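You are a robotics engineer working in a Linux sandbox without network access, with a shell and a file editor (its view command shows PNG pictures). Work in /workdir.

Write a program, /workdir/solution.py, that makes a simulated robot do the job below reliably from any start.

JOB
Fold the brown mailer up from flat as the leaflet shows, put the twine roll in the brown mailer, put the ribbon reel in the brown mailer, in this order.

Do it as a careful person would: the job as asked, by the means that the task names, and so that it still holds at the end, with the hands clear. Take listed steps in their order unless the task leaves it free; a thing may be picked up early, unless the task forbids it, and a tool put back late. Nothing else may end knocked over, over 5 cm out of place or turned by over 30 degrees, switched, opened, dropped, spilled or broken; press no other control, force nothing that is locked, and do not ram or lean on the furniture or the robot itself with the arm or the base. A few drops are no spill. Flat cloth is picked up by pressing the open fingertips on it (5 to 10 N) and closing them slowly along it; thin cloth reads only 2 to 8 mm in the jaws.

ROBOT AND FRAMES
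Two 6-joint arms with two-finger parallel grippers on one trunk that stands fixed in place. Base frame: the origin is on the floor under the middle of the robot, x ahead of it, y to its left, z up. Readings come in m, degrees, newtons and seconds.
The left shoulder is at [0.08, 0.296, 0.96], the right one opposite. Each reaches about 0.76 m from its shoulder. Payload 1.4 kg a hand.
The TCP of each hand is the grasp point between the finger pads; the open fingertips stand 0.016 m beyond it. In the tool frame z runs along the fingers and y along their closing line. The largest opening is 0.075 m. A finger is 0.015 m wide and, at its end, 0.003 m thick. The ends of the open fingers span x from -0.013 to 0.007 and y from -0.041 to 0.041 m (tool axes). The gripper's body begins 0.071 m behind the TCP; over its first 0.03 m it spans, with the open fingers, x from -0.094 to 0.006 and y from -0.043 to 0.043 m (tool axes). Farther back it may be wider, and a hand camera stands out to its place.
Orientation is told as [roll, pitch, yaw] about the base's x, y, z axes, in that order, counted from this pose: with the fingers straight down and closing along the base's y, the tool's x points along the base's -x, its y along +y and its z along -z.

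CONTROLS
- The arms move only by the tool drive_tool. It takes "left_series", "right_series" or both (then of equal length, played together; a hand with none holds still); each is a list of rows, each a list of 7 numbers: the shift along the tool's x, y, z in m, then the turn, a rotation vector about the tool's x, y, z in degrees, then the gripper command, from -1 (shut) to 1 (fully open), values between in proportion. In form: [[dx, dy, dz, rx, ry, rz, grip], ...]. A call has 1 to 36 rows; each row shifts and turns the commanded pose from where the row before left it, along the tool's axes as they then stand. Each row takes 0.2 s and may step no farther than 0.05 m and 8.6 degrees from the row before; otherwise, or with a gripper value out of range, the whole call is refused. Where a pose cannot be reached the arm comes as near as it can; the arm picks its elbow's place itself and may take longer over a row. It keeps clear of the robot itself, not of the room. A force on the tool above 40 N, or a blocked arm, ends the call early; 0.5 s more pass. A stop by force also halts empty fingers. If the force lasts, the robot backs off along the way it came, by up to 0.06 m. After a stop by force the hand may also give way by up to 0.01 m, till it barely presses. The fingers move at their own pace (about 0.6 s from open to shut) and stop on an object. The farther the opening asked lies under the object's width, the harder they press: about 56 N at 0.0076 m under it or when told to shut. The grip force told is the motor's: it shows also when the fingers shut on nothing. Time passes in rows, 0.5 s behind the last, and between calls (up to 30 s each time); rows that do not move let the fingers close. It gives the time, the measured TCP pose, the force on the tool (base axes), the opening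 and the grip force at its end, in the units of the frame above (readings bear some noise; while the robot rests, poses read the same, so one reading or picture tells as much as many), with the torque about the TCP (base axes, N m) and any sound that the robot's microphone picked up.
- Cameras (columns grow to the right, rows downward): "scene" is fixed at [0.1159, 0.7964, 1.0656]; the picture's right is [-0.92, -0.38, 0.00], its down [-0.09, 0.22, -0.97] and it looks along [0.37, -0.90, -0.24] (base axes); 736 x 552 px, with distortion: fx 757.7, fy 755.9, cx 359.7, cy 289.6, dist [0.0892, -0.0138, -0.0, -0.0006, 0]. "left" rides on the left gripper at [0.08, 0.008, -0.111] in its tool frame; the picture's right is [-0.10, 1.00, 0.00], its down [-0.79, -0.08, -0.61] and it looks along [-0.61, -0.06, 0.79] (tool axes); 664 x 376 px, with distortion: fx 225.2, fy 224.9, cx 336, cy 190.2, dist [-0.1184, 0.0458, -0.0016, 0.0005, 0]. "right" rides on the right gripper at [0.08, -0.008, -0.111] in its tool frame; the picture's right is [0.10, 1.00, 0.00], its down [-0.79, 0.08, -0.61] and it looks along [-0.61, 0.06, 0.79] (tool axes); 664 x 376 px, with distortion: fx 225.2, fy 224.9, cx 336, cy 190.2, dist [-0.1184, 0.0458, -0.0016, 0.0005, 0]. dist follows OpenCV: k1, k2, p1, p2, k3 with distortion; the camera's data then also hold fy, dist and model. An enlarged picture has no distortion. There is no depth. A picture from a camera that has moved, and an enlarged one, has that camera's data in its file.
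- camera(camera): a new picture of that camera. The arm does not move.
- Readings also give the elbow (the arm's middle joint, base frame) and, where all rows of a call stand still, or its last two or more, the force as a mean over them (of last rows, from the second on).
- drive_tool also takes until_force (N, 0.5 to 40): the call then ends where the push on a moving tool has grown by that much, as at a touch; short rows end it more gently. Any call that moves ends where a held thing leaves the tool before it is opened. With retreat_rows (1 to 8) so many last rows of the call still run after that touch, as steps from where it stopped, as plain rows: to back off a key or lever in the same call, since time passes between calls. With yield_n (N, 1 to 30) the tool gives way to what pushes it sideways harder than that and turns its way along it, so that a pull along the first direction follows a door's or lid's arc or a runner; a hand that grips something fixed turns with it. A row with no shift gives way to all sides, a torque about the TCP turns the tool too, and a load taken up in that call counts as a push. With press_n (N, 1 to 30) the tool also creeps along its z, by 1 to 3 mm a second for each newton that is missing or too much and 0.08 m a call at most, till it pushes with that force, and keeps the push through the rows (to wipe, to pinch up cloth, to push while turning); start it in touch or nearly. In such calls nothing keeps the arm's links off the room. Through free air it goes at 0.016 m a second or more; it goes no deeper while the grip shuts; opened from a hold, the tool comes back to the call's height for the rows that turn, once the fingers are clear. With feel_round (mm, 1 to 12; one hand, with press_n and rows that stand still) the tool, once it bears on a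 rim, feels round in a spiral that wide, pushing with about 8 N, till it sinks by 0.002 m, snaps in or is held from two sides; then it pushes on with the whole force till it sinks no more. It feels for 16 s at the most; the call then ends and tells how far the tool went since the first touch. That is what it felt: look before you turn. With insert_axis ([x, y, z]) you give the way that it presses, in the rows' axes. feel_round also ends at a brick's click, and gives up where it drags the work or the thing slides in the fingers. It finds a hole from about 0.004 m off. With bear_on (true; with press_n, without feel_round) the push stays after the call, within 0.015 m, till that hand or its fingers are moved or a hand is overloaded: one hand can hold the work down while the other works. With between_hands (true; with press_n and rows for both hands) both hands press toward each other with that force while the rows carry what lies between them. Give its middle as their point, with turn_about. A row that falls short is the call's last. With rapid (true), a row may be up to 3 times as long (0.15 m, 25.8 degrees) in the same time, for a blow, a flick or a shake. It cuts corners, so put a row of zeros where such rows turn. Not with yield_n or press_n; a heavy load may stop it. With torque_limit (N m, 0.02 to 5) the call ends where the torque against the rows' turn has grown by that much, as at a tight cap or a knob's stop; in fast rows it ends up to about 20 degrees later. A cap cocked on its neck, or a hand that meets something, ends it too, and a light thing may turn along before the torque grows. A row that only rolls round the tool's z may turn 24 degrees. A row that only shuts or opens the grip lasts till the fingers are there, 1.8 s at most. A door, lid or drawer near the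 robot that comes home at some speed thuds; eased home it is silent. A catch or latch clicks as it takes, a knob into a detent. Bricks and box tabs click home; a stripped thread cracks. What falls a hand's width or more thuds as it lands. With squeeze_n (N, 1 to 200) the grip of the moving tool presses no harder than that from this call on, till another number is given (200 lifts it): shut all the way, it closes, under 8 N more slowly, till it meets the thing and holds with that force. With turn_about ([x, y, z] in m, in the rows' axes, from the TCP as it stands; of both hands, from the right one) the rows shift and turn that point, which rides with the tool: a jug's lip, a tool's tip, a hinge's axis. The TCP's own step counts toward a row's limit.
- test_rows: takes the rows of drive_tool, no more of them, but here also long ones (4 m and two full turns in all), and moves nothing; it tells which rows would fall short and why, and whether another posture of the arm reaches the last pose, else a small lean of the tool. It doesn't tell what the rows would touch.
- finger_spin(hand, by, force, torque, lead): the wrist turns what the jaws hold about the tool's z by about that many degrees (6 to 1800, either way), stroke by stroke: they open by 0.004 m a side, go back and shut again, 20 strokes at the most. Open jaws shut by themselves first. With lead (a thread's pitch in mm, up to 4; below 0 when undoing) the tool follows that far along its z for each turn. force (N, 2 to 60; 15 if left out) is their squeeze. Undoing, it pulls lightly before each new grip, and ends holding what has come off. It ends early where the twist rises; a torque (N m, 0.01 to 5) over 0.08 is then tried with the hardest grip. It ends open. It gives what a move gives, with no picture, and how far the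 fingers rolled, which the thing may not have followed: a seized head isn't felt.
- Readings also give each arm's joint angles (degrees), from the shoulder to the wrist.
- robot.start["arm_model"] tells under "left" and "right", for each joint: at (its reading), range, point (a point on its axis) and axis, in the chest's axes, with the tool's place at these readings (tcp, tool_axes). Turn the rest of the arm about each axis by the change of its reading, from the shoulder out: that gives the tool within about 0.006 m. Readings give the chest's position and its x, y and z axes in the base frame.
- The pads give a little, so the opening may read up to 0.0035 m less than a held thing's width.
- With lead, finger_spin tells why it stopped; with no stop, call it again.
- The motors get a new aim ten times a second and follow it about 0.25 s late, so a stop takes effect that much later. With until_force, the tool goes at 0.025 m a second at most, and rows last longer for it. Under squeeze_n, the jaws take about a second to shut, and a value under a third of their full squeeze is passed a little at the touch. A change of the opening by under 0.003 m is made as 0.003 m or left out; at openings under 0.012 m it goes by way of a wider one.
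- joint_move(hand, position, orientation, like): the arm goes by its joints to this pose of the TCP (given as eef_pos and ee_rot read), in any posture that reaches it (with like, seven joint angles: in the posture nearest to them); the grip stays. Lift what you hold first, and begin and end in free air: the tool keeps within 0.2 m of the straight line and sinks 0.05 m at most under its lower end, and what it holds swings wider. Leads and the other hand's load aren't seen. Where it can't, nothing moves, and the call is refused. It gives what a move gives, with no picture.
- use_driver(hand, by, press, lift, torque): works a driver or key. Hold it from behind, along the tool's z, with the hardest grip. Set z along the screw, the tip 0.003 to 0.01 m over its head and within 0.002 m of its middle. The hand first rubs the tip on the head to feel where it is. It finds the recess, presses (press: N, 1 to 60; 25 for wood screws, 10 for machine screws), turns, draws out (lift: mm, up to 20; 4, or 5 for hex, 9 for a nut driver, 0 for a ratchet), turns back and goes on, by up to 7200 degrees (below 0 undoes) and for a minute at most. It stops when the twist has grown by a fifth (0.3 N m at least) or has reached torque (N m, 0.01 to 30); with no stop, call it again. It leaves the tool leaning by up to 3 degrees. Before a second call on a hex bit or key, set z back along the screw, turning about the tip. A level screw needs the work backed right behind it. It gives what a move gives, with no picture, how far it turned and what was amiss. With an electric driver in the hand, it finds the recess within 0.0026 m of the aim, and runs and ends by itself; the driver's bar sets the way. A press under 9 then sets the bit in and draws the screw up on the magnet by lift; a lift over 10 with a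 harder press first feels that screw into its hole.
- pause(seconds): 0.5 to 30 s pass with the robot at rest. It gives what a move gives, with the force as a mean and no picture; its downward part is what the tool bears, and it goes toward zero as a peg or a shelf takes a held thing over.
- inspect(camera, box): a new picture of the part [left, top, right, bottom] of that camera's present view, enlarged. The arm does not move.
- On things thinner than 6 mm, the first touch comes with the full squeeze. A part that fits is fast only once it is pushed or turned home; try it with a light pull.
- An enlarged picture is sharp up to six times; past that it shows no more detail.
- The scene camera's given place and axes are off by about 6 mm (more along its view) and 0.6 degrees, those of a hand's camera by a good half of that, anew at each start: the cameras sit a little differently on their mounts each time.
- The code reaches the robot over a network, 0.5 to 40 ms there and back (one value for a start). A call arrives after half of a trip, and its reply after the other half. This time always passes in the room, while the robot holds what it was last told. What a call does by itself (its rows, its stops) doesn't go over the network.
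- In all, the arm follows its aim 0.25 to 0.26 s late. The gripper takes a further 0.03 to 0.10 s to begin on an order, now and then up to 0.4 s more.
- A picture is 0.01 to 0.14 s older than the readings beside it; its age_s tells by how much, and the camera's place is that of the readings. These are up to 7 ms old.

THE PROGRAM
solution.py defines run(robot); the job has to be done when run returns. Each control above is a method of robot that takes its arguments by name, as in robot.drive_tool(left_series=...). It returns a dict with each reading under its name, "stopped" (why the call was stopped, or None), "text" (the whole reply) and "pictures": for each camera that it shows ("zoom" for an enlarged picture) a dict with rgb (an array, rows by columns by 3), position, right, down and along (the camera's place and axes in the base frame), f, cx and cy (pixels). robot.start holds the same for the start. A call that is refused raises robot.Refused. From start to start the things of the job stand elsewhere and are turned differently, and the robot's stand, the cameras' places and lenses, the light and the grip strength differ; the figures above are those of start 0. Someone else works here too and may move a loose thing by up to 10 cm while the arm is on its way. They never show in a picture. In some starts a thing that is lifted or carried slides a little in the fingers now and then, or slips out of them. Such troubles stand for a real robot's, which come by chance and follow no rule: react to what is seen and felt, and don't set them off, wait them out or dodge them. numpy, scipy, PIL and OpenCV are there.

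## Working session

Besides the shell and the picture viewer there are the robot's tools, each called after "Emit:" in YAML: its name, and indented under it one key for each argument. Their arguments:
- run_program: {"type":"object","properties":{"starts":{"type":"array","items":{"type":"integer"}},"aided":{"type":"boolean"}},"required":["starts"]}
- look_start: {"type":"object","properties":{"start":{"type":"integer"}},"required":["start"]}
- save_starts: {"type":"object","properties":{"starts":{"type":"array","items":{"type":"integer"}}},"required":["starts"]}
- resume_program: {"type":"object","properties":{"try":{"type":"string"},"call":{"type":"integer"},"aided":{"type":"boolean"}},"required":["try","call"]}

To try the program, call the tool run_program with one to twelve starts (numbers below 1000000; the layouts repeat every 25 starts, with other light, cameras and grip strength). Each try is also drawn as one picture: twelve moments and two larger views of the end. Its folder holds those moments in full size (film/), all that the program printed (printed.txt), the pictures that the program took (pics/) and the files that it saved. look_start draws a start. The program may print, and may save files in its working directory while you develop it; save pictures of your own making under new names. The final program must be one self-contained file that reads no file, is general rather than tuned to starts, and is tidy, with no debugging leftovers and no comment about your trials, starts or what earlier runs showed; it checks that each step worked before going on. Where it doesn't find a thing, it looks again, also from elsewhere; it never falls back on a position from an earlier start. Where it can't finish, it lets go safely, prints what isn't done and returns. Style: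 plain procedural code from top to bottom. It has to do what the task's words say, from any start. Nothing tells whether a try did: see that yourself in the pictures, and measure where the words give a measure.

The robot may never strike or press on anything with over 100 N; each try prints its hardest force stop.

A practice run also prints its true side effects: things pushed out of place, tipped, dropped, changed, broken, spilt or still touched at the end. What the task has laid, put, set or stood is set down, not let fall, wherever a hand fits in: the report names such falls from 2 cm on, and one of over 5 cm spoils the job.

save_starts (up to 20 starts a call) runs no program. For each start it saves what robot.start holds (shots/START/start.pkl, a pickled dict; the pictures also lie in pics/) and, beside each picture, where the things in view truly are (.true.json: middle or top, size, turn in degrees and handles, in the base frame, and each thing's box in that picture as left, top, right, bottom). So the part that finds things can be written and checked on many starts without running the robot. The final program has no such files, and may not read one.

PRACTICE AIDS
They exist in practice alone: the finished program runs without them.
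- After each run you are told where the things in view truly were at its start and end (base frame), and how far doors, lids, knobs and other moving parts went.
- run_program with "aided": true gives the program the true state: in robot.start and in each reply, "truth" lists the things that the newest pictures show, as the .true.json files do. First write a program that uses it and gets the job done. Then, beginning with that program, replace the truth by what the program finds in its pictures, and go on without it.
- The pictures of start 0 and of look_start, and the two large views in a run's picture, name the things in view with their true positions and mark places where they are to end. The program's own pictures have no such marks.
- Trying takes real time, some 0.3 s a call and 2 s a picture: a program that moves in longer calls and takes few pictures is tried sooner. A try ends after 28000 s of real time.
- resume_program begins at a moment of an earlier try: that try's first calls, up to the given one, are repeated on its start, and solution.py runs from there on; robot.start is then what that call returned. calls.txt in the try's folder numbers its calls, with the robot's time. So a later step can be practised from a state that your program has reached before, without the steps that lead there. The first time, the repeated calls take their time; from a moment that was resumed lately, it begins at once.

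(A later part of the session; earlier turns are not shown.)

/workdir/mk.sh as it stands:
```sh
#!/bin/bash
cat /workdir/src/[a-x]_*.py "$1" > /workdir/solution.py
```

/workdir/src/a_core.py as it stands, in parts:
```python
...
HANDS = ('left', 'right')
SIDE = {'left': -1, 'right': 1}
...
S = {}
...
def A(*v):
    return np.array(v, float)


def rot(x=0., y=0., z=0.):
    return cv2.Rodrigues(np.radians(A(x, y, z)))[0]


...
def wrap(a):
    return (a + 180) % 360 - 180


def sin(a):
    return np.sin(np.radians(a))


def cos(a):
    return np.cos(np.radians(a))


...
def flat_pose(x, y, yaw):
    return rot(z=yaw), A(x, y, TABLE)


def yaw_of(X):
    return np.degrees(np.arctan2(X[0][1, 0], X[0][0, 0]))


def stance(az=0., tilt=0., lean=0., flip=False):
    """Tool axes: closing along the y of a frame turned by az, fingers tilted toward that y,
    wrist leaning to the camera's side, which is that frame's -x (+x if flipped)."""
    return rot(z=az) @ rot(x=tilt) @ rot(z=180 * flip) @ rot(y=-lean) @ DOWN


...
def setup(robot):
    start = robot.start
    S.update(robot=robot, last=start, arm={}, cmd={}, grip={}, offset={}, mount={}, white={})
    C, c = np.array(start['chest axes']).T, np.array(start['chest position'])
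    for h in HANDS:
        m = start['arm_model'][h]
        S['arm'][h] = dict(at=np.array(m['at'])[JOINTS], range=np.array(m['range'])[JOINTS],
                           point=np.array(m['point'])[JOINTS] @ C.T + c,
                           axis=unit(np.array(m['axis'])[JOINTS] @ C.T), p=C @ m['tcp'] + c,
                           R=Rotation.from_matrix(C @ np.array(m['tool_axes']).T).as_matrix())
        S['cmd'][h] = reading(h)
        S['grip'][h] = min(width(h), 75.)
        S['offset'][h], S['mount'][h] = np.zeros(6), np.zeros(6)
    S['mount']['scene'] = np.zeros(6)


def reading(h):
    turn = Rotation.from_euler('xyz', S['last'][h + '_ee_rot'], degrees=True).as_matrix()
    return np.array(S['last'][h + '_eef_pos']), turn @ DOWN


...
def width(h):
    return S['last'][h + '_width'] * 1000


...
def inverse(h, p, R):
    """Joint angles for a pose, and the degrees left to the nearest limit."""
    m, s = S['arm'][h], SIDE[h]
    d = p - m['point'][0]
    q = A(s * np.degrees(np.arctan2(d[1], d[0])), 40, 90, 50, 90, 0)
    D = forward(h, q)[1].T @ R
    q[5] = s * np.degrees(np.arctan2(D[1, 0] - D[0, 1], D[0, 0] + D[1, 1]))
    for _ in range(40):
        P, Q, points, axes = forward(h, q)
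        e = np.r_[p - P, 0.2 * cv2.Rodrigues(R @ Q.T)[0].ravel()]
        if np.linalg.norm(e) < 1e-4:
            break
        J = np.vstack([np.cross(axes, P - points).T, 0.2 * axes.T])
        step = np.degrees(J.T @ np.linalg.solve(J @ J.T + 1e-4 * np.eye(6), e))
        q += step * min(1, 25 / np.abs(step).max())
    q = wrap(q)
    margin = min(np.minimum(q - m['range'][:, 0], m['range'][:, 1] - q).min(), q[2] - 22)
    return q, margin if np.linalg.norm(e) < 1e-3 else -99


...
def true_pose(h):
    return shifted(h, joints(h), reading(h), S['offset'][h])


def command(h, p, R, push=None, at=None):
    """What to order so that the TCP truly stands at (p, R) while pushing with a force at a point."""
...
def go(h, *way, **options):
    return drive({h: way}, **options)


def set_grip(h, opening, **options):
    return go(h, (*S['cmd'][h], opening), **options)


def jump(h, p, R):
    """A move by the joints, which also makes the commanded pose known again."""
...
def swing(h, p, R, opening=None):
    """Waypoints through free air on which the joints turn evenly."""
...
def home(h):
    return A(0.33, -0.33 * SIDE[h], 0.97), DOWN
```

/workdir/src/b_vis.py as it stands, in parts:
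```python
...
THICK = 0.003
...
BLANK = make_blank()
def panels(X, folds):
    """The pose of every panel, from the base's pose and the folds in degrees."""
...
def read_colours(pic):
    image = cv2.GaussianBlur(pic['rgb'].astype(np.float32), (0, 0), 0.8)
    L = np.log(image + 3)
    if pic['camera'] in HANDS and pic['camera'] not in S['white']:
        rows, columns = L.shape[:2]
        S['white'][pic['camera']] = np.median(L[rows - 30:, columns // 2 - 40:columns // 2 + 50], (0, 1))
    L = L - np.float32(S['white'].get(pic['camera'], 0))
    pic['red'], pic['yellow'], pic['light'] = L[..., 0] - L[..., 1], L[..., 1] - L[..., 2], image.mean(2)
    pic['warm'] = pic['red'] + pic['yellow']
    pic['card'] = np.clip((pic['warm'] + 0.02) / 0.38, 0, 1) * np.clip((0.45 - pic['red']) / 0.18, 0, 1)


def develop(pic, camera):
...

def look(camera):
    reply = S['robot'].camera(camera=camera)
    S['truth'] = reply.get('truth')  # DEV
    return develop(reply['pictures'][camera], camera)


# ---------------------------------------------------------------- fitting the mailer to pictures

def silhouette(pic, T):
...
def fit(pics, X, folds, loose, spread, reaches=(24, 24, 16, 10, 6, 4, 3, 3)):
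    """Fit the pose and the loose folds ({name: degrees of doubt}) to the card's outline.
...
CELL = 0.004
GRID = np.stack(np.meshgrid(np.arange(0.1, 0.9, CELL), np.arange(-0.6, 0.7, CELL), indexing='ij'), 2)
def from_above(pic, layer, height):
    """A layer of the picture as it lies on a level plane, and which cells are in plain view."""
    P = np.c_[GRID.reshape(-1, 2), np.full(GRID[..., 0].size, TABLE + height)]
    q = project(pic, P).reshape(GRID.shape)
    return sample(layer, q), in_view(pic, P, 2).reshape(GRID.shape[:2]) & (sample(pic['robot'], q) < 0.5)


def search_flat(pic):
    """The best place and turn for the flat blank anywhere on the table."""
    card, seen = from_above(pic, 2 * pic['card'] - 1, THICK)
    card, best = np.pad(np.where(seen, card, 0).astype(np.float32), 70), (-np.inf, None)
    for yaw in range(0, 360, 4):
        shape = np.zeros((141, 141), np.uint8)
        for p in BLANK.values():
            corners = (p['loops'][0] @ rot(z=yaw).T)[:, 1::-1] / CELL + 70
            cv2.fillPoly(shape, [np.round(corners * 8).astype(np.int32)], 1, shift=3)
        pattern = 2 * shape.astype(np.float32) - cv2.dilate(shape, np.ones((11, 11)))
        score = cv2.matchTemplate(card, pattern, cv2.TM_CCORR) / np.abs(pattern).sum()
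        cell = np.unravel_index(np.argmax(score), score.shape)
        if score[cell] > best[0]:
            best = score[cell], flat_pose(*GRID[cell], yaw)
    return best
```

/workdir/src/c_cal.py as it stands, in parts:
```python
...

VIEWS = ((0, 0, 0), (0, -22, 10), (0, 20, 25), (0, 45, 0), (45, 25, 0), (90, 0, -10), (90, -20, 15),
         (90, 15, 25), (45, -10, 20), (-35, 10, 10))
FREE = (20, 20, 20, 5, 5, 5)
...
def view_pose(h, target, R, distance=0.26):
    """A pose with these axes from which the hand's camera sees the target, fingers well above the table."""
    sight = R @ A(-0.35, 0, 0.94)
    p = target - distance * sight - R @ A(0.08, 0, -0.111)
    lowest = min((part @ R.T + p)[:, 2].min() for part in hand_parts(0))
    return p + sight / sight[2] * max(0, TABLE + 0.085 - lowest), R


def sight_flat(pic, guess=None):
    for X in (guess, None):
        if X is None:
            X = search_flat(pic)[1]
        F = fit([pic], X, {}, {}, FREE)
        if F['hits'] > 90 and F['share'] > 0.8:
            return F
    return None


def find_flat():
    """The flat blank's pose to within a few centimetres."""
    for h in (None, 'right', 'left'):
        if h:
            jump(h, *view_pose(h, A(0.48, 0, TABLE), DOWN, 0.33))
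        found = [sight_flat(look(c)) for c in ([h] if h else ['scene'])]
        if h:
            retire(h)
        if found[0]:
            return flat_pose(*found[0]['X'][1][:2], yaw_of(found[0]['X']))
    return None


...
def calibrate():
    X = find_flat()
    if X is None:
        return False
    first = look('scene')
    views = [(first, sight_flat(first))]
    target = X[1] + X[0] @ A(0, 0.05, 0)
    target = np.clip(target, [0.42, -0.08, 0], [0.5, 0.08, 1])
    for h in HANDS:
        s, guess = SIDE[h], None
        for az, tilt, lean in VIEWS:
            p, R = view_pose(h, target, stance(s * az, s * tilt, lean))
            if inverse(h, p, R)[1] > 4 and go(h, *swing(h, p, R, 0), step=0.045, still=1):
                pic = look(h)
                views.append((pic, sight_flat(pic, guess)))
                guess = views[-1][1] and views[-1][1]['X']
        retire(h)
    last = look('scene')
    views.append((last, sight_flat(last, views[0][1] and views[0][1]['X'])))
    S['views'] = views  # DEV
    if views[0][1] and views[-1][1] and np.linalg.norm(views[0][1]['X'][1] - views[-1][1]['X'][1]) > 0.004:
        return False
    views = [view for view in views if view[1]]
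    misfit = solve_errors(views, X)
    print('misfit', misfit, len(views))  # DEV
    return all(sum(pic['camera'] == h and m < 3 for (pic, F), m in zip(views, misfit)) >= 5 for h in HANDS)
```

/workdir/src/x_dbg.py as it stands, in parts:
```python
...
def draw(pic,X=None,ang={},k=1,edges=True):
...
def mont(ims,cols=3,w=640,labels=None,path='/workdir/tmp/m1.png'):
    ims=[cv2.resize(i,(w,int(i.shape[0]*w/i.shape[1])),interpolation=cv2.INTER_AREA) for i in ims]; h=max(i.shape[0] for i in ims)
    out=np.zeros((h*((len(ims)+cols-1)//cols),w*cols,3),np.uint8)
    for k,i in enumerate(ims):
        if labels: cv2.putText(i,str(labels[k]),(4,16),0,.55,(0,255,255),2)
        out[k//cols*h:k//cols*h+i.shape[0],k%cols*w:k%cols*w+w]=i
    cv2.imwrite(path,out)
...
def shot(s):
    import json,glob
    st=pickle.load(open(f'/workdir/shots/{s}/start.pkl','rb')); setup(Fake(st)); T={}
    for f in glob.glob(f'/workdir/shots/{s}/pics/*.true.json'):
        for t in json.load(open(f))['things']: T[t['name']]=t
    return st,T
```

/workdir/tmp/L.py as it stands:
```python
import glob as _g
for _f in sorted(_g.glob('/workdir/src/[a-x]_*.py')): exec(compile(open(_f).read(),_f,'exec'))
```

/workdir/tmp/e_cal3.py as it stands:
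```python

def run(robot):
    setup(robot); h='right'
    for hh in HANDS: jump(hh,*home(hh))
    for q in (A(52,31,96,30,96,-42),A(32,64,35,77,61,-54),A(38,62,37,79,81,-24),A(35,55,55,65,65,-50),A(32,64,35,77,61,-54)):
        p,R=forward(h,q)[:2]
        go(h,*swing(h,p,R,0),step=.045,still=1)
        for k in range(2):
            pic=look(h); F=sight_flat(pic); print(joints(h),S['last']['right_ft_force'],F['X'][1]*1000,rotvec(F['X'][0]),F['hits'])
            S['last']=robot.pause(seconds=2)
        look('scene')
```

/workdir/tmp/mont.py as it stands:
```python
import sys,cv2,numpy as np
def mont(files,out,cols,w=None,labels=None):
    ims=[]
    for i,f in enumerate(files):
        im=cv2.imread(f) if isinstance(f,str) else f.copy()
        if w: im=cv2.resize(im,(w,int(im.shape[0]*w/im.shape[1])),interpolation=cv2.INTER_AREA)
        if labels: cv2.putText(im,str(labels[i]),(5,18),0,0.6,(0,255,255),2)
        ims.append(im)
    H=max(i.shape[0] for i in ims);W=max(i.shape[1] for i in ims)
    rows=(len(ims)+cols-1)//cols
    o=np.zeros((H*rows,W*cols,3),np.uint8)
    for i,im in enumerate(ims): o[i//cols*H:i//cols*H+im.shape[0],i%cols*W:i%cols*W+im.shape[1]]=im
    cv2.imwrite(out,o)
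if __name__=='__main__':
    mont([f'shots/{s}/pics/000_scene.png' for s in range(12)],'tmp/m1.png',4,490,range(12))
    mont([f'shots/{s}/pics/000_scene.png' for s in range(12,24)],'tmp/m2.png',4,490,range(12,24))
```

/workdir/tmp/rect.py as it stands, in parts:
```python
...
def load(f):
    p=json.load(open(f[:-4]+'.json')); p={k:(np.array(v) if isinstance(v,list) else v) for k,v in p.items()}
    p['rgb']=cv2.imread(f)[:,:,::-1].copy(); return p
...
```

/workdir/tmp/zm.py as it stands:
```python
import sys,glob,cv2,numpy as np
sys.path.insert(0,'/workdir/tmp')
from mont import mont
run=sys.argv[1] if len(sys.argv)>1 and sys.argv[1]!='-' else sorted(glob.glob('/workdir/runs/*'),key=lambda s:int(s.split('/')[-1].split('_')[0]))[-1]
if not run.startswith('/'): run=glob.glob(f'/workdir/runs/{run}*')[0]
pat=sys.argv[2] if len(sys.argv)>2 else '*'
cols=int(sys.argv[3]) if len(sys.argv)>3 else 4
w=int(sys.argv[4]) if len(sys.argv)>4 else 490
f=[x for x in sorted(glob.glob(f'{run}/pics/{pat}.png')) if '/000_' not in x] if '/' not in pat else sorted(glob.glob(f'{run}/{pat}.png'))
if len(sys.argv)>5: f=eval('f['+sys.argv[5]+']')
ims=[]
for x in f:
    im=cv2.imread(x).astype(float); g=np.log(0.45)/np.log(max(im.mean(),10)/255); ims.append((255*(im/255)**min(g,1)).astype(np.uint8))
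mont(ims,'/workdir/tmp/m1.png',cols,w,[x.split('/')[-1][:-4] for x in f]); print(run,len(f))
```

View /workdir/tmp/m1.png

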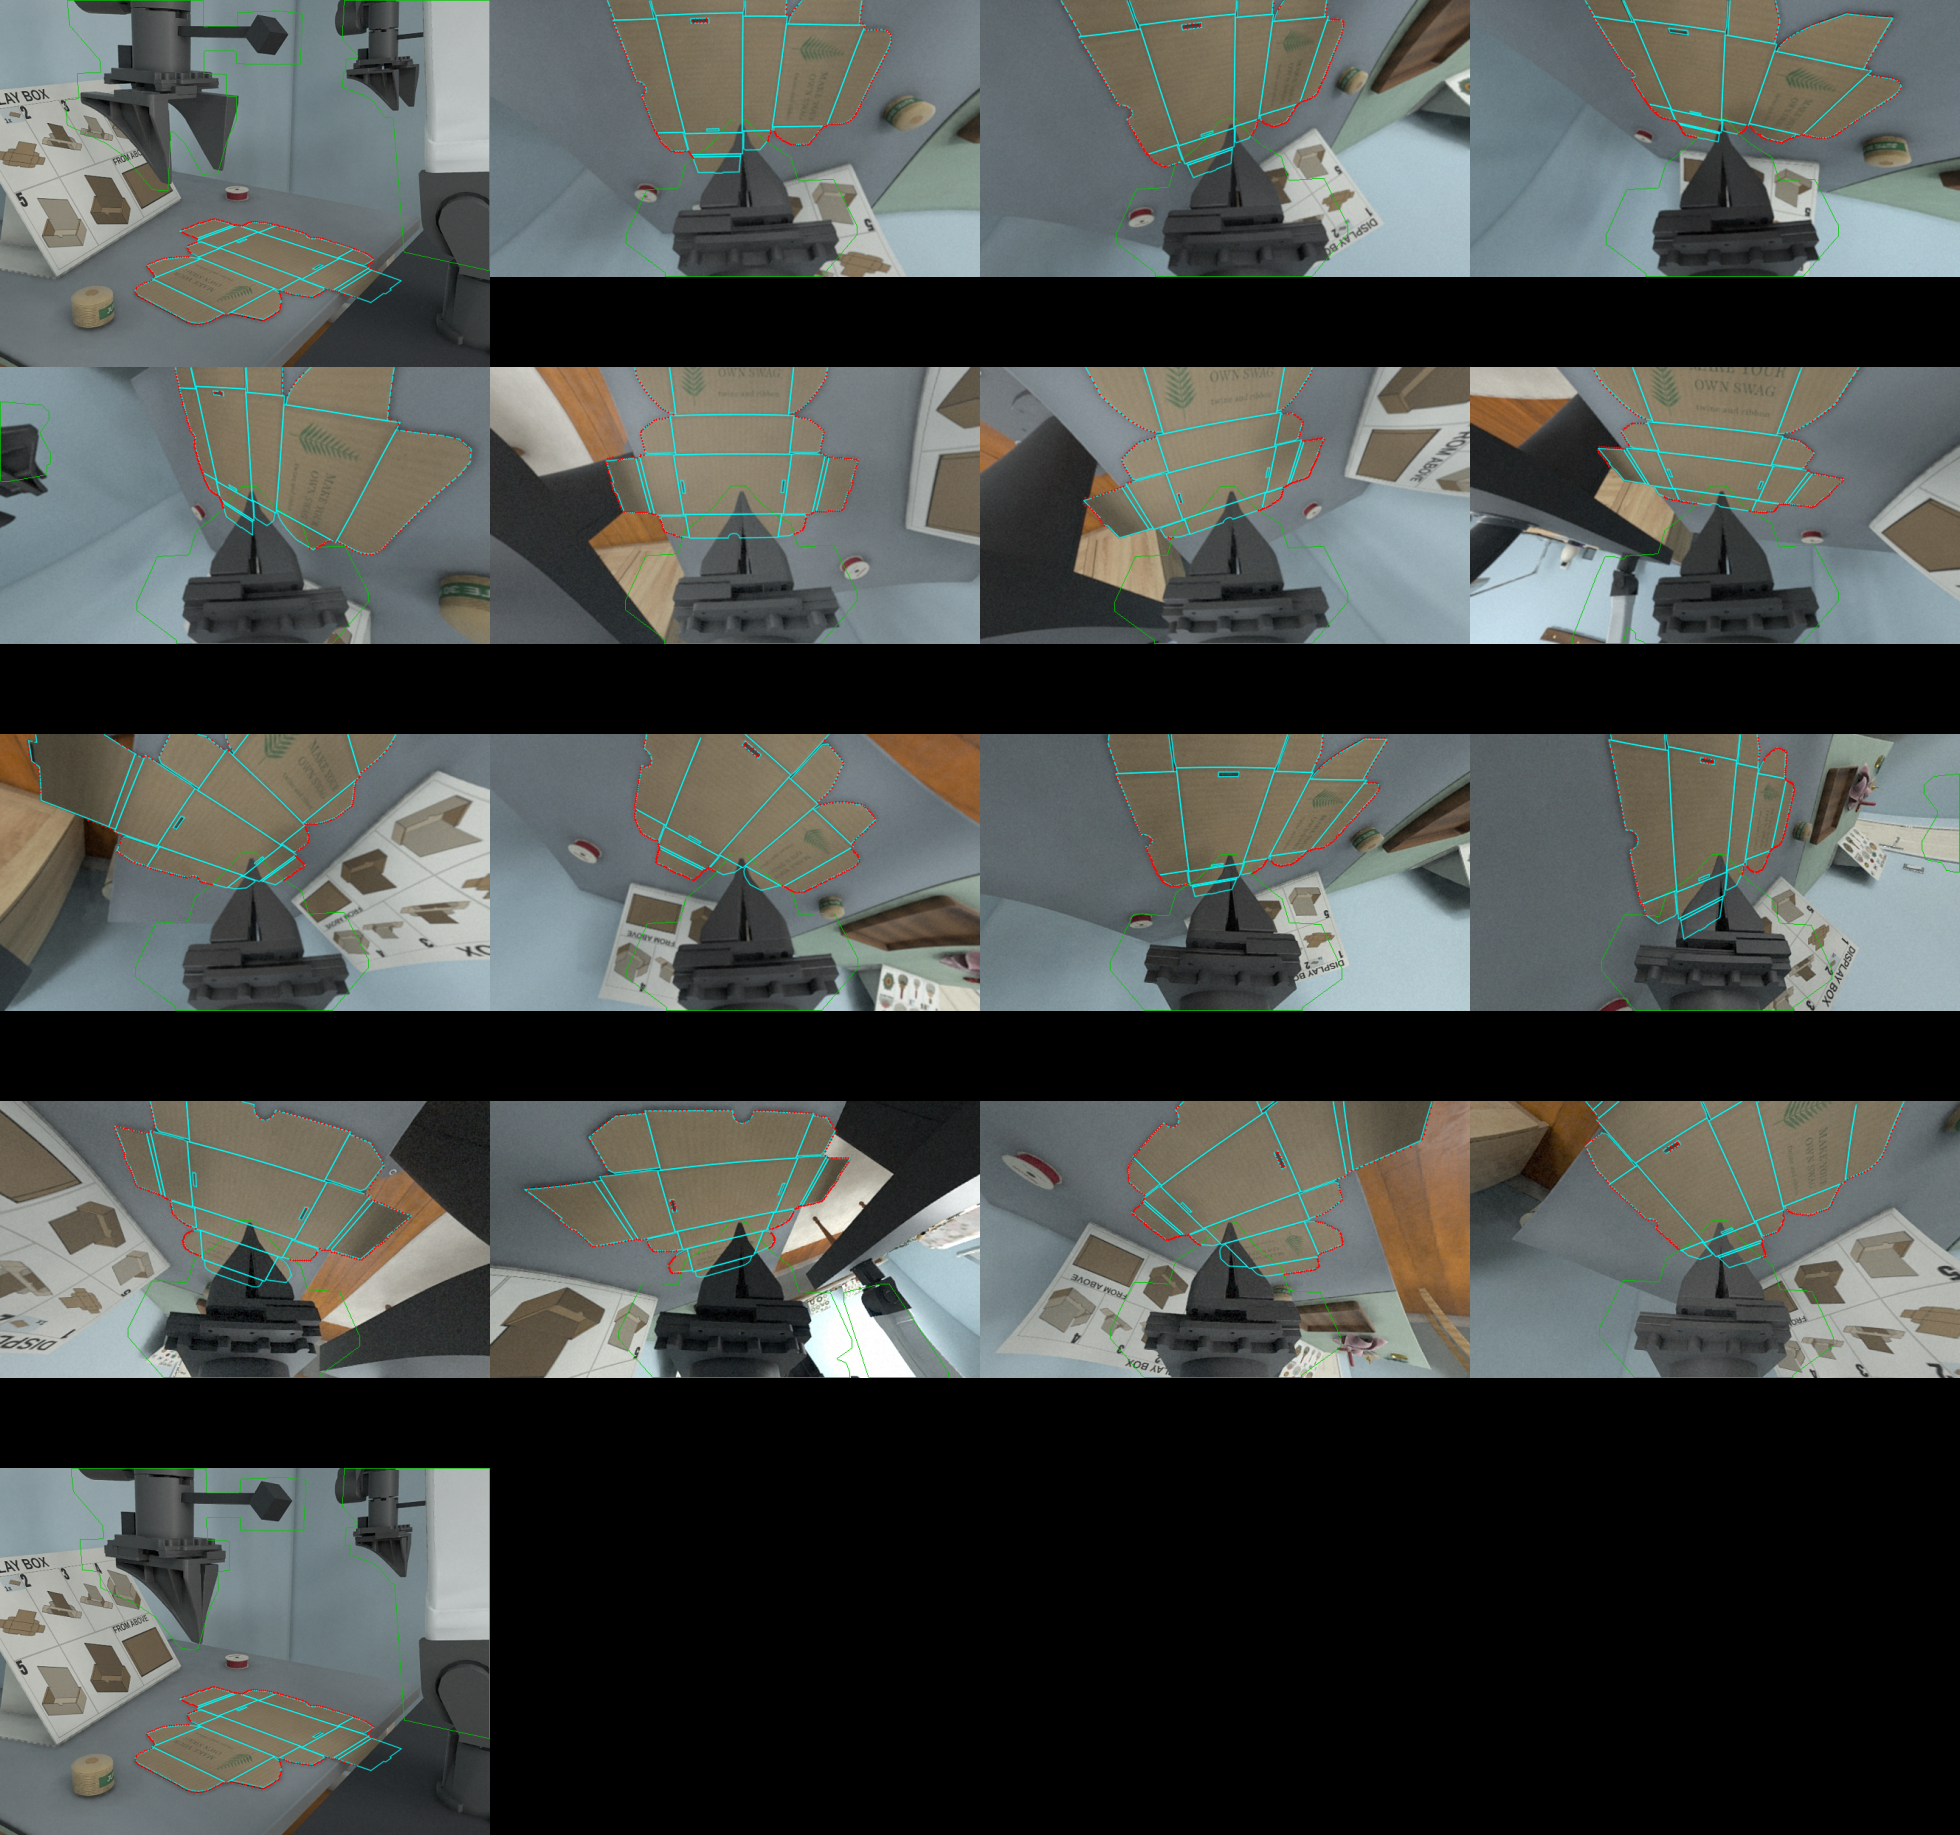

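```bash
cd /workdir; ls runs/029_start9/pics; cat runs/029_start9/pics/*right.json | tail -c 900; cat > tmp/u5.py <<'E'
exec(open('tmp/L.py').read())
import json,glob
st,T=shot(9)
f=sorted(glob.glob('runs/029_start9/pics/*right.png'))[-1]
p=json.load(open(f[:-4]+'.json')); p['rgb']=cv2.imread(f)[:,:,::-1].copy()
pic=develop(p,'right'); print(S['white']); pic['robot'][:]=0; pic['robot'][200:,200:460]=1
sc,X=search_flat(pic); F=fit([pic],X,{},{},FREE); print(sc,F['hits'],F['share'])
mont([draw(pic,X),draw(pic,F['X']),cv2.cvtColor((pic['card']*255).astype(np.uint8),cv2.COLOR_GRAY2BGR)],3,500)
E
python3 tmp/u5.py
```

```text
000_left.json
000_left.png
000_right.json
000_right.png
000_scene.json
000_scene.png
005_right.json
005_right.png
{"position": [0.2671, -0.5066, 1.0635], "right": [-0.0986, 0.995, -0.0181], "down": [0.785, 0.089, 0.6131], "along": [0.6116, 0.0463, -0.7898], "f": 225.2, "cx": 336.0, "cy": 190.2, "fy": 224.9, "dist": [-0.1184, 0.0458, -0.0016, 0.0005, 0], "model": "radial", "age_s": 0.097}{"position": [0.3511, -0.0816, 0.943], "right": [-0.9312, -0.0968, -0.3515], "down": [-0.3331, 0.6182, 0.712], "along": [0.1483, 0.7801, -0.6078], "f": 225.2, "cx": 336.0, "cy": 190.2, "fy": 224.9, "dist": [-0.1184, 0.0458, -0.0016, 0.0005, 0], "model": "radial", "age_s": 0.075}{'right': array([3.16, 3.31, 3.35], dtype=float32)}
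0.54237103 58 0.327683615819209
```

View /workdir/tmp/m1.png

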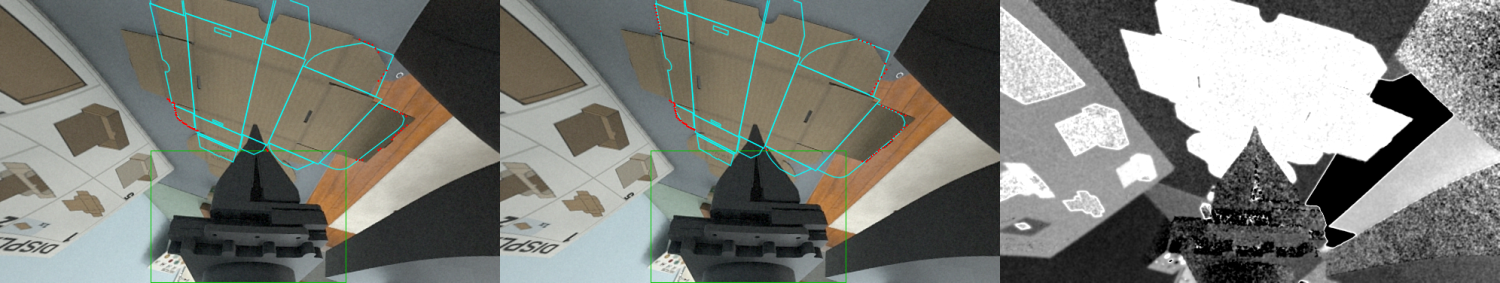

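```bash
cd /workdir; python3 - <<'E'
import re
s=open('src/b_vis.py').read()
s=s.replace("""    L = np.log(image + 3)
    if pic['camera'] in HANDS and pic['camera'] not in S['white']:
        rows, columns = L.shape[:2]
        S['white'][pic['camera']] = np.median(L[rows - 30:, columns // 2 - 40:columns // 2 + 50], (0, 1))
    L = L - np.float32(S['white'].get(pic['camera'], 0))
    pic['red'], pic['yellow'], pic['light'] = L[..., 0] - L[..., 1], L[..., 1] - L[..., 2], image.mean(2)
""","""    L, cast = np.log(image + 3), np.float32(S['cast'].get(pic['camera'], (0, 0)))
    pic['red'], pic['yellow'] = L[..., 0] - L[..., 1] - cast[0], L[..., 1] - L[..., 2] - cast[1]
    pic['light'] = image.mean(2)
""")
a=s.index("def search_flat")
s=s[:a]+'''def search_flat(pic, yaws):
    """Likely poses of the flat blank anywhere on the table, the best first."""
    card, seen = from_above(pic, 2 * pic['card'] - 1, THICK)
    card, found = np.pad(np.where(seen, card, 0).astype(np.float32), 70), []
    for yaw in yaws:
        shape = np.zeros((141, 141), np.uint8)
        for p in BLANK.values():
            corners = (p['loops'][0] @ rot(z=yaw).T)[:, 1::-1] / CELL + 70
            cv2.fillPoly(shape, [np.round(corners * 8).astype(np.int32)], 1, shift=3)
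        pattern = 2 * shape.astype(np.float32) - cv2.dilate(shape, np.ones((11, 11)))
        score = cv2.matchTemplate(card, pattern, cv2.TM_CCORR)
        cell = np.unravel_index(np.argmax(score), score.shape)
        found.append((score[cell], yaw, cell))
    found.sort(reverse=True)
    return [flat_pose(*GRID[cell], yaw) for i, (_, yaw, cell) in enumerate(found)
            if all(abs(wrap(yaw - better[1])) > 6 for better in found[:i])][:4]


def learn_cast(pic, T):
    """The camera's colour cast, from the known colour of the card."""
    card = (cv2.erode(silhouette(pic, T), np.ones((9, 9))) > 0) & (pic['robot'] < 0.5)
    if pic['camera'] not in S['cast'] and card.sum() > 2000:
        S['cast'][pic['camera']] = np.median(pic['red'][card]) - 0.16, np.median(pic['yellow'][card]) - 0.27
'''
open('src/b_vis.py','w').write(s)
s=open('src/a_core.py').read().replace("white={}","cast={}"); open('src/a_core.py','w').write(s)
s=open('src/c_cal.py').read()
a=s.index("def sight_flat"); b=s.index("def find_flat")
s=s[:a]+'''def sight_flat(pic, near=None):
    """The flat blank's pose as this picture alone tells it."""
    yaws = range(0, 360, 4) if near is None else yaw_of(near) + np.arange(-12, 13, 4)
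    for X in search_flat(pic, yaws) + ([] if near is None else [near]):
        F = fit([pic], X, {}, {}, FREE)
        if F['hits'] > 90 and F['share'] > 0.75:
            learn_cast(pic, panels(F['X'], {}))
            return F
    return None


'''+s[b:]
s=s.replace("s, guess = SIDE[h], None","s = SIDE[h]").replace("""sight_flat(pic, guess)))
                guess = views[-1][1] and views[-1][1]['X']""","sight_flat(pic, X)))").replace("sight_flat(first))","sight_flat(first, X))").replace("sight_flat(last, views[0][1] and views[0][1]['X'])","sight_flat(last, X)")
open('src/c_cal.py','w').write(s)
s=open('tmp/e_cal3.py').read().replace("sight_flat(pic)","sight_flat(pic,flat_pose(.409,.026,-8))").replace("print(joints","F and print(joints"); open('tmp/e_cal3.py','w').write(s)
E
./mk.sh tmp/e_cal3.py
```

```text
(no output)
```

Emit:
run_program:
  starts: [9]

```text
start 9: the program ran to its end; ended at 43 s after 32 calls; force stops 0; side effects: none; picture: runs/030_start9/film.png
truly, at the start (base frame, m): brown mailer middle [0.409, 0.026, 0.741], turned -8.0 degrees; twine roll middle [0.496, 0.342, 0.759], turned -33.0 degrees; brown mailer inside top [0.409, 0.03, 0.743], turned -8.0 degrees; ribbon reel middle [0.649, -0.199, 0.75], turned -120.0 degrees; brown mailer left back ear middle [0.313, 0.117, 0.741], turned to 0.0 degrees (shut 90.0, open 0.0); brown mailer left lid wing middle [0.335, 0.193, 0.741], turned to 0.0 degrees (shut 90.0, open 0.0); brown mailer left outer wall middle [0.295, 0.042, 0.741], turned to -0.0 degrees (shut 90.0, open 0.0); brown mailer left wall top middle [0.265, 0.047, 0.741], turned to -0.0 degrees (shut 90.0, open 0.0); brown mailer left inner wall middle [0.237, 0.051, 0.741], turned to -0.0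 degrees (shut 90.0, open 0.0); brown mailer back wall middle [0.42, 0.104, 0.741], turned to -0.0 degrees (shut 90.0, open 0.0); brown mailer lid middle [0.43, 0.179, 0.741], turned to -0.0 degrees (shut 90.0, open 0.0); brown mailer left front ear middle [0.292, -0.034, 0.741], turned to -0.0 degrees (shut 90.0, open 0.0); brown mailer tuck flap middle [0.441, 0.251, 0.741], turned to -0.0 degrees (shut 90.0, open 0.0); brown mailer front wall middle [0.398, -0.051, 0.741], turned to 0.0 degrees (shut 90.0, open 0.0); brown mailer right lid wing middle [0.526, 0.167, 0.741], turned to 0.0 degrees (shut 90.0, open 0.0); brown mailer right back ear middle [0.526, 0.087, 0.741], turned to 0.0 degrees (shut 90.0, open 0.0)
truly, at the end (base frame, m): brown mailer middle [0.409, 0.026, 0.741], turned -8.0 degrees; twine roll middle [0.496, 0.342, 0.759], turned -33.0 degrees; brown mailer inside top [0.409, 0.03, 0.743], turned -8.0 degrees; ribbon reel middle [0.649, -0.199, 0.75], turned -120.0 degrees; brown mailer front wall middle [0.398, -0.051, 0.741], turned to 0.0 degrees (shut 90.0, open 0.0); brown mailer right outer wall middle [0.523, 0.01, 0.741], turned to -0.0 degrees (shut 90.0, open 0.0); brown mailer right front ear middle [0.504, -0.064, 0.741], turned to -0.0 degrees (shut 90.0, open 0.0); brown mailer right wall top middle [0.552, 0.006, 0.741], turned to -0.0 degrees (shut 90.0, open 0.0); brown mailer back wall middle [0.42, 0.104, 0.741], turned to -0.0 degrees (shut 90.0, open 0.0); brown mailer right back ear middle [0.526, 0.087, 0.741], turned to 0.0 degrees (shut 90.0, open 0.0); brown mailer right inner wall middle [0.581, 0.002, 0.741], turned to -0.0 degrees (shut 90.0, open 0.0); brown mailer left front ear middle [0.292, -0.034, 0.741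], turned to -0.0 degrees (shut 90.0, open 0.0); brown mailer left outer wall middle [0.295, 0.042, 0.741], turned to -0.0 degrees (shut 90.0, open 0.0); brown mailer left back ear middle [0.313, 0.117, 0.741], turned to 0.0 degrees (shut 90.0, open 0.0); brown mailer lid middle [0.43, 0.179, 0.741], turned to -0.0 degrees (shut 90.0, open 0.0); brown mailer right lid wing middle [0.526, 0.167, 0.741], turned to 0.0 degrees (shut 90.0, open 0.0)
truly, parts that move: brown mailer left back ear turns from 90 (shut) to 0 (open) degrees: 0 at the start, 0 to 0 on the way, 0 at the end; brown mailer left lid wing turns from 90 (shut) to 0 (open) degrees: 0 at the start, 0 to 0 on the way, 0 at the end; brown mailer left outer wall turns from 90 (shut) to 0 (open) degrees: -0 at the start, -0 to -0 on the way, -0 at the end; brown mailer left wall top turns from 90 (shut) to 0 (open) degrees: -0 at the start, -0 to -0 on the way, -0 at the end; brown mailer left inner wall turns from 90 (shut) to 0 (open) degrees: -0 at the start, -0 to -0 on the way, -0 at the end; brown mailer back wall turns from 90 (shut) to 0 (open) degrees: -0 at the start, -0 to -0 on the way, -0 at the end; brown mailer lid turns from 90 (shut) to 0 (open) degrees: -0 at the start, -0 to -0 on the way, -0 at the end; brown mailer left front ear turns from 90 (shut) to 0 (open) degrees: -0 at the start, -0 to -0 on the way, -0 at the end
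[ 51.9  30.7  96.3  30.2  96.2 -41.7] [-0.8, -1.7, 0.4] [409.05  63.07 754.3 ] [ 3.68 -3.5  -2.83] 227
[ 51.9  30.7  96.2  30.2  96.2 -41.7] [-1.5, -1.6, 0.5] [408.97  62.69 754.55] [ 3.87 -3.68 -2.96] 228
[ 32.1  62.8  36.7  75.7  61.2 -53.7] [-12.0, -7.4, -2.6] [435.57  64.5  759.31] [ 7.33 -8.58 -3.7 ] 254
[ 32.1  62.8  36.2  75.8  61.2 -53.7] [-10.4, -4.8, -2.2] [423.09  55.81 743.89] [ 5.22 -5.75 -3.62] 227
[ 37.9  62.2  37.4  78.8  80.8 -24.2] [10.3, 7.6, 0.6] [415.5   57.25 744.93] [ 4.93 -3.99 -2.94] 255
[ 37.9  62.3  37.3  78.9  80.8 -24.3] [3.5, 1.9, 1.0] [414.98  56.62 744.86] [ 4.79 -3.98 -2.93] 254
[ 35.2  55.8  54.4  65.5  65.2 -49.5] [1.8, 1.6, 0.0] [416.84  56.02 745.72] [ 5.52 -5.51 -3.55] 272
[ 35.1  55.8  54.5  65.5  65.2 -49.5] [1.3, 2.5, -0.9] [416.76  55.97 745.78] [ 5.5  -5.51 -3.55] 272
[ 32.1  62.8  37.5  75.2  61.2 -53.5] [-11.7, -6.2, -2.5] [425.16  57.68 748.04] [ 5.8  -6.5  -3.65] 225
[ 32.1  62.9  37.   75.2  61.2 -53.5] [-9.3, -4.7, -1.5] [422.29  55.04 743.94] [ 5.28 -5.76 -3.59] 227
```

```bash
cd /workdir; python3 tmp/zm.py - '*scene' 3 500
```

```text
/workdir/runs/030_start9 5
```

View /workdir/tmp/m1.png

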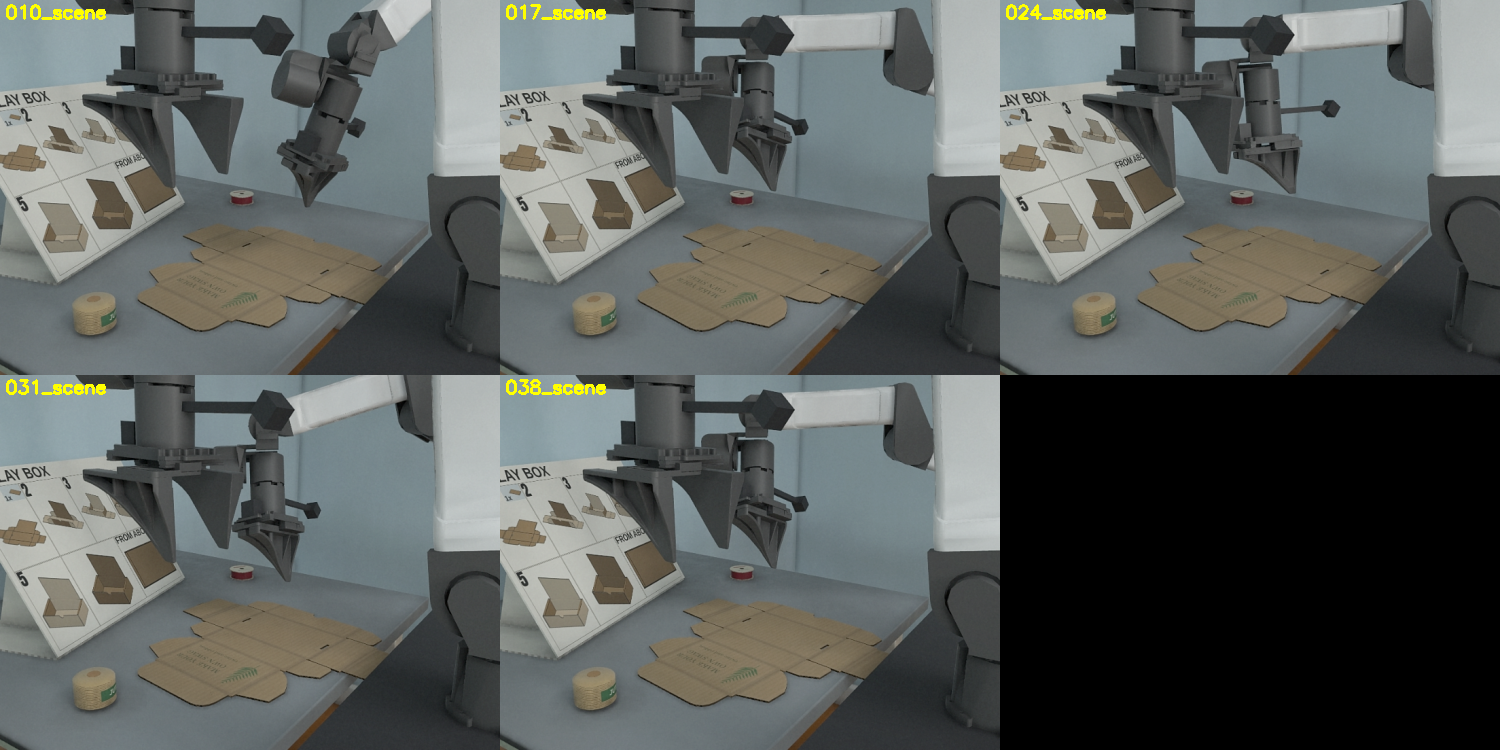

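```bash
cd /workdir
python3 - <<'E'
s=open('src/b_vis.py').read()
a=s.index("def look(camera)"); b=s.index("# ---------------------------------------------------------------- fitting")
s=s[:a]+'''def wait(seconds):
    S['last'] = S['robot'].pause(seconds=seconds)


def look(camera):
    """A picture, taken once the camera's arm has come to rest."""
    for _ in range(4 if camera in HANDS else 0):
        before = reading(camera)[0]
        wait(0.5)
        if np.linalg.norm(reading(camera)[0] - before) < 0.0005:
            break
    reply = S['robot'].camera(camera=camera)
    S['truth'] = reply.get('truth')  # DEV
    return develop(reply['pictures'][camera], camera)


'''+s[b:]
open('src/b_vis.py','w').write(s)
s=open('src/a_core.py').read().replace("q[2] - 22","q[2] - 30"); open('src/a_core.py','w').write(s)
s=open('src/c_cal.py').read()
s=s.replace("""VIEWS = ((0, 0, 0), (0, -22, 10), (0, 20, 25), (0, 45, 0), (45, 25, 0), (90, 0, -10), (90, -20, 15),
         (90, 15, 25), (45, -10, 20), (-35, 10, 10))""","""VIEWS = ((0, 0, 0), (0, -22, 12), (0, 20, 25), (0, 48, 0), (30, 40, 10), (50, 15, 0), (90, -10, 0), (90, -25, 20),
         (80, 0, 25), (45, -10, 20), (0, -5, 28), (-35, 15, 10))""")
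s=s.replace("""            p, R = view_pose(h, target, stance(s * az, s * tilt, lean))
            if inverse(h, p, R)[1] > 4 and go(h, *swing(h, p, R, 0), step=0.045, still=1):
""","""            poses = [view_pose(h, target - k * A(0.02, 0.02 * s, 0), stance(s * az, s * tilt, lean)) for k in range(5)]
            poses = [pose for pose in poses if inverse(h, *pose)[1] > 8]
            if poses and go(h, *swing(h, *poses[0], 0), step=0.045):
""")
s=s.replace("    S['views'] = views  # DEV\n","")
open('src/c_cal.py','w').write(s)
E
cat > src/d_fold.py <<'E'


# ---------------------------------------------------------------- working on the mailer

FLAPS = {'base': (0, 0, 0, 0), 'front': (0, -51.5, 0, 52.5), 'back': (0, 51.5, 180, 53), 'tuck': (0, 204.5, 180, 45.2),
         'right inner': (148.2, 0, 90, 51), 'left inner': (-148.2, 0, -90, 51),
         'right outer': (88.2, 0, 90, 53), 'left outer': (-88.2, 0, -90, 53)}


def frame(flap, X=None):
    """Axes on the table under a flap's crease: x along the crease, y away from the flap."""
    R, t = X or S['X']
    u, v, turn, _ = FLAPS[flap]
    return R @ rot(z=turn), t + R @ A(u, v, 0) / 1000


def tool_pose(F, place, R, tip):
    R = F[0] @ R
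    return F[1] + (F[0] @ A(*place) - R @ A(*tip)) / 1000, R


def aim(h, F, place, R, tip=(-4, 0, 16), opening=None, push=None):
    """The waypoint that brings a point of the hand to a place in the frame F (both in mm)."""
    p, R = tool_pose(F, place, R, tip)
    if inverse(h, p, R)[1] < 0: print('  !! reach', h, np.round(inverse(h, p, R)[0]))  # DEV
    force = None if push is None else F[0] @ A(*push)
    return (*command(h, p, R, force, p + R @ A(*tip) / 1000), opening)


def tip_place(h, F, tip=(-4, 0, 16)):
    p, R = true_pose(h)
    return F[0].T @ ((p - F[1]) * 1000 + R @ A(*tip))


def toe(lean):
    """The lowest point along the fingertip's width."""
    return np.interp(lean, (-6, 6), (-10, 1))


def approach(h, waypoint, height=0.88):
    """Through free air to a waypoint, keeping the TCP above a height until right over it."""
    p, R, opening = waypoint
    p0, R0 = S['cmd'][h]
    if p0[2] < height:
        go(h, (A(*p0[:2], height), R0, None), step=0.045)
    return go(h, *swing(h, A(*p[:2], max(height, p[2])), R, opening), waypoint, step=0.04)


def crack(h, flap, along, lean, flip):
    """Start a crease: one finger pins the card behind it while the other squeezes the flap's edge up."""
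    F, inside = frame(flap), 75 - FLAPS[flap][3] - 6

    def point(z, tilt, opening, **more):
        return aim(h, F, (along, inside + 1.5, z), stance(0, tilt, lean, flip),
                   (toe(lean), (1 - 2 * flip) * (opening / 2 + 1.5), 16), **more)

    go(h, point(45, 3.5, 75)[:2] + (75,), point(12, 3.5, 75), still=1)
    go(h, point(3, 3.5, 75, push=(0, 0, -3)), step=0.004)
    go(h, point(3, 3.5, 75, push=(0, 0, -24)), step=0.012, still=1)
    rep('press', h, F, (toe(lean), (1 - 2 * flip) * 39, 16))  # DEV
    set_grip(h, 0, squeeze_n=18, still=1)
    w = width(h)
    rep(f'squeeze {w:.1f}')  # DEV
    if w > 45:
        go(h, *[point(3, -t, w - 0.1 * t, push=(0, 0, -24)) for t in np.linspace(-3.5, 29, 8)[1:]], step=0.05)
        rep(f'top {width(h):.1f}')  # DEV
        go(h, point(3, -29, w - 3, push=(0, 0, -6))[:2] + (75,), still=1)
    go(h, point(40, -10, 75)[:2] + (75,), point(80, 0, 75))
    rep('cracked')  # DEV
    return w > 45


def pinch(h, flap, along, lean, flip):
    """Close the fingers on a flap that stands ajar, which brings it upright."""
    F, length, angle = frame(flap), FLAPS[flap][3], S['folds'][flap]
    depth = min(26, length * sin(angle) - 6)
    z, edge = 3 + length * sin(angle) - depth, -length * cos(angle)
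    face = edge + depth * cos(angle) / sin(angle)
    R, tip, gap = stance(0, 0, lean, flip), (toe(lean), 0, 16), abs(face - edge)

    def point(y, z, opening, **more):
        return aim(h, F, (along, y, z), R, tip, opening, **more)

    middle = (edge + face) / 2
    go(h, point(middle, 80, gap + 22), point(middle, z + 1, gap + 22), still=1)
    rep('around', h, F, tip)  # DEV
    go(h, point(middle / 2, (z + length - depth) / 2 + 2, 0), point(0, length + 1.5 - depth, 0), step=0.004,
       still=2, squeeze_n=30)
    rep(f'pinched {width(h):.1f}', h, F, tip)  # DEV
    if depth < 24:
        go(h, point(0, length + 1.5 - depth, 14), point(0, length - 24, 14), step=0.01)
    go(h, point(0, length - 24, 0), still=3, squeeze_n=200)
    rep(f'pinched {width(h):.1f}', h, F, tip)  # DEV
    return 1 < width(h) < 5
E
cat >> src/x_dbg.py <<'E'
SH={'front':'F','back':'B','lid':'lid','tuck':'tuck'}
TN={'front':'front wall','back':'back wall','lid':'lid','tuck':'tuck flap'}
for _h in HANDS:
    for _a,_b,_c in (('front ear','front ear','fe'),('back ear','back ear','be'),('wing','lid wing','w'),('outer','outer wall','o'),('top','wall top','t'),('inner','inner wall','i')):
        TN[_h+' '+_a]=_h+' '+_b; SH[_h+' '+_a]=_h[0]+_c
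def truth():
    T={t['name']:t for t in (S['last'].get('truth') or [])}
    if S.get('truth'): T={t['name']:t for t in S['truth']}; S['last']['truth']=S['truth']; S['truth']=None
    return T
def tfolds():
    T=truth(); return {k:T['brown mailer '+n]['now'] for k,n in TN.items() if 'brown mailer '+n in T}
def tX():
    m=truth().get('brown mailer')
    if not m: return None
    R,t=flat_pose(*m['centre'][:2],m['yaw'])
    if 'gauge' not in S: Q=S['X'][0]@R.T; S['gauge']=(Q,S['X'][1]-Q@t)
    Q,d=S['gauge']; return Q@R,Q@t+d
def rep(tag,h=None,F=None,tip=(-4,0,16)):
    f=tfolds(); s=' '.join(f'{SH[k]}{v:.0f}' for k,v in f.items() if abs(v)>1.4); e=ms=''
    if h: F=F or S['X']; e=f" {h[0]}:{np.round(tip_place(h,F,tip)).astype(int).tolist()} f{np.round(F[0].T@S['last'][h+'_ft_force']).astype(int).tolist()}".replace(', ',',')
    X=tX()
    if X:
        m=truth()['brown mailer']; d=np.round(S['X'][0].T@(X[1]-S['X'][1])*1000+[0,0,(m['centre'][2]-.7415)*1000]).astype(int); dy=wrap(yaw_of(X)-yaw_of(S['X']))
        if np.abs(d).max()>1 or abs(dy)>1.2 or m['tilt']: ms=f"M{d.tolist()} y{dy:.0f} t{m['tilt']}".replace(', ',',')
    snd=[l[:80] for l in S['last']['text'].split('\n') if 'sound' in l or 'heard' in l]
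    print(tag,'|',s,'|',ms,e,*snd)
def keep(pic):
    S['n']=S.get('n',0)+1
    pickle.dump((dict({k:v for k,v in pic.items() if k not in ('red','yellow','light','warm','card','robot')}),tX(),tfolds(),{k:S[k] for k in ('arm','offset','mount','cast','X','folds')}),open(f"v{S['n']:03d}.pkl",'wb'))
def cheat(cam):
    pic=look(cam); S['folds'].update(tfolds()); X=tX()
    F=fit([pic],X,S['folds'],{k:2 for k,v in S['folds'].items() if v>3},(4,4,1,.3,.3,2),(6,4,3,3))
    S['X']=flat_pose(*F['X'][1][:2],yaw_of(F['X'])); keep(pic)
    print('  seen',cam,S['X'][1][:2]*1000,round(yaw_of(S['X']),1),'vs truth',(F['X'][1]-X[1])*1000,round(wrap(yaw_of(F['X'])-yaw_of(X)),1),F['hits'],round(F['share'],2))
class Count:
    def __init__(s,r,n=0): s.r=r; s.n=n; s.start=r.start; s.Refused=r.Refused
    def __getattr__(s,k):
        def f(**kw):
            out=getattr(s.r,k)(**kw); s.n+=1; return out
        return f
def mark(name):
    print('== MARK',name,'call',S['robot'].n,'t',S['last']['time_s'])
    pickle.dump(({k:v for k,v in S.items() if k not in ('robot','truth')},S['robot'].n),open(f'{name}.pkl','wb'))
def restore(robot,run,name):
    import glob
    D,n=pickle.load(open(glob.glob(f'/workdir/runs/{run}*/{name}.pkl')[0],'rb')); S.update(D); S['robot']=Count(robot,n)
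E
cat > tmp/e1.py <<'E'

def run(robot):
    setup(Count(robot))
    for h in HANDS: jump(h,*home(h))
    print(calibrate(),S['X'][1]*1000,yaw_of(S['X']),S['offset'],S['mount'])
    S['folds']={}; tX(); mark('cal')
    h='left'; along=-30; lean=0; flip=False
    def hover():
        approach(h,aim(h,frame('front'),(along,-20,80),stance(0,0,lean,flip),opening=75)); cheat(h)
    for i in range(2):
        hover(); crack(h,'front',along,lean,flip)
    hover(); mark('cracked')
    pinch(h,'front',along,lean,flip); mark('pinched')
    set_grip(h,50,still=2); rep('free')
E
./mk.sh tmp/e1.py
```

```text
(no output)
```

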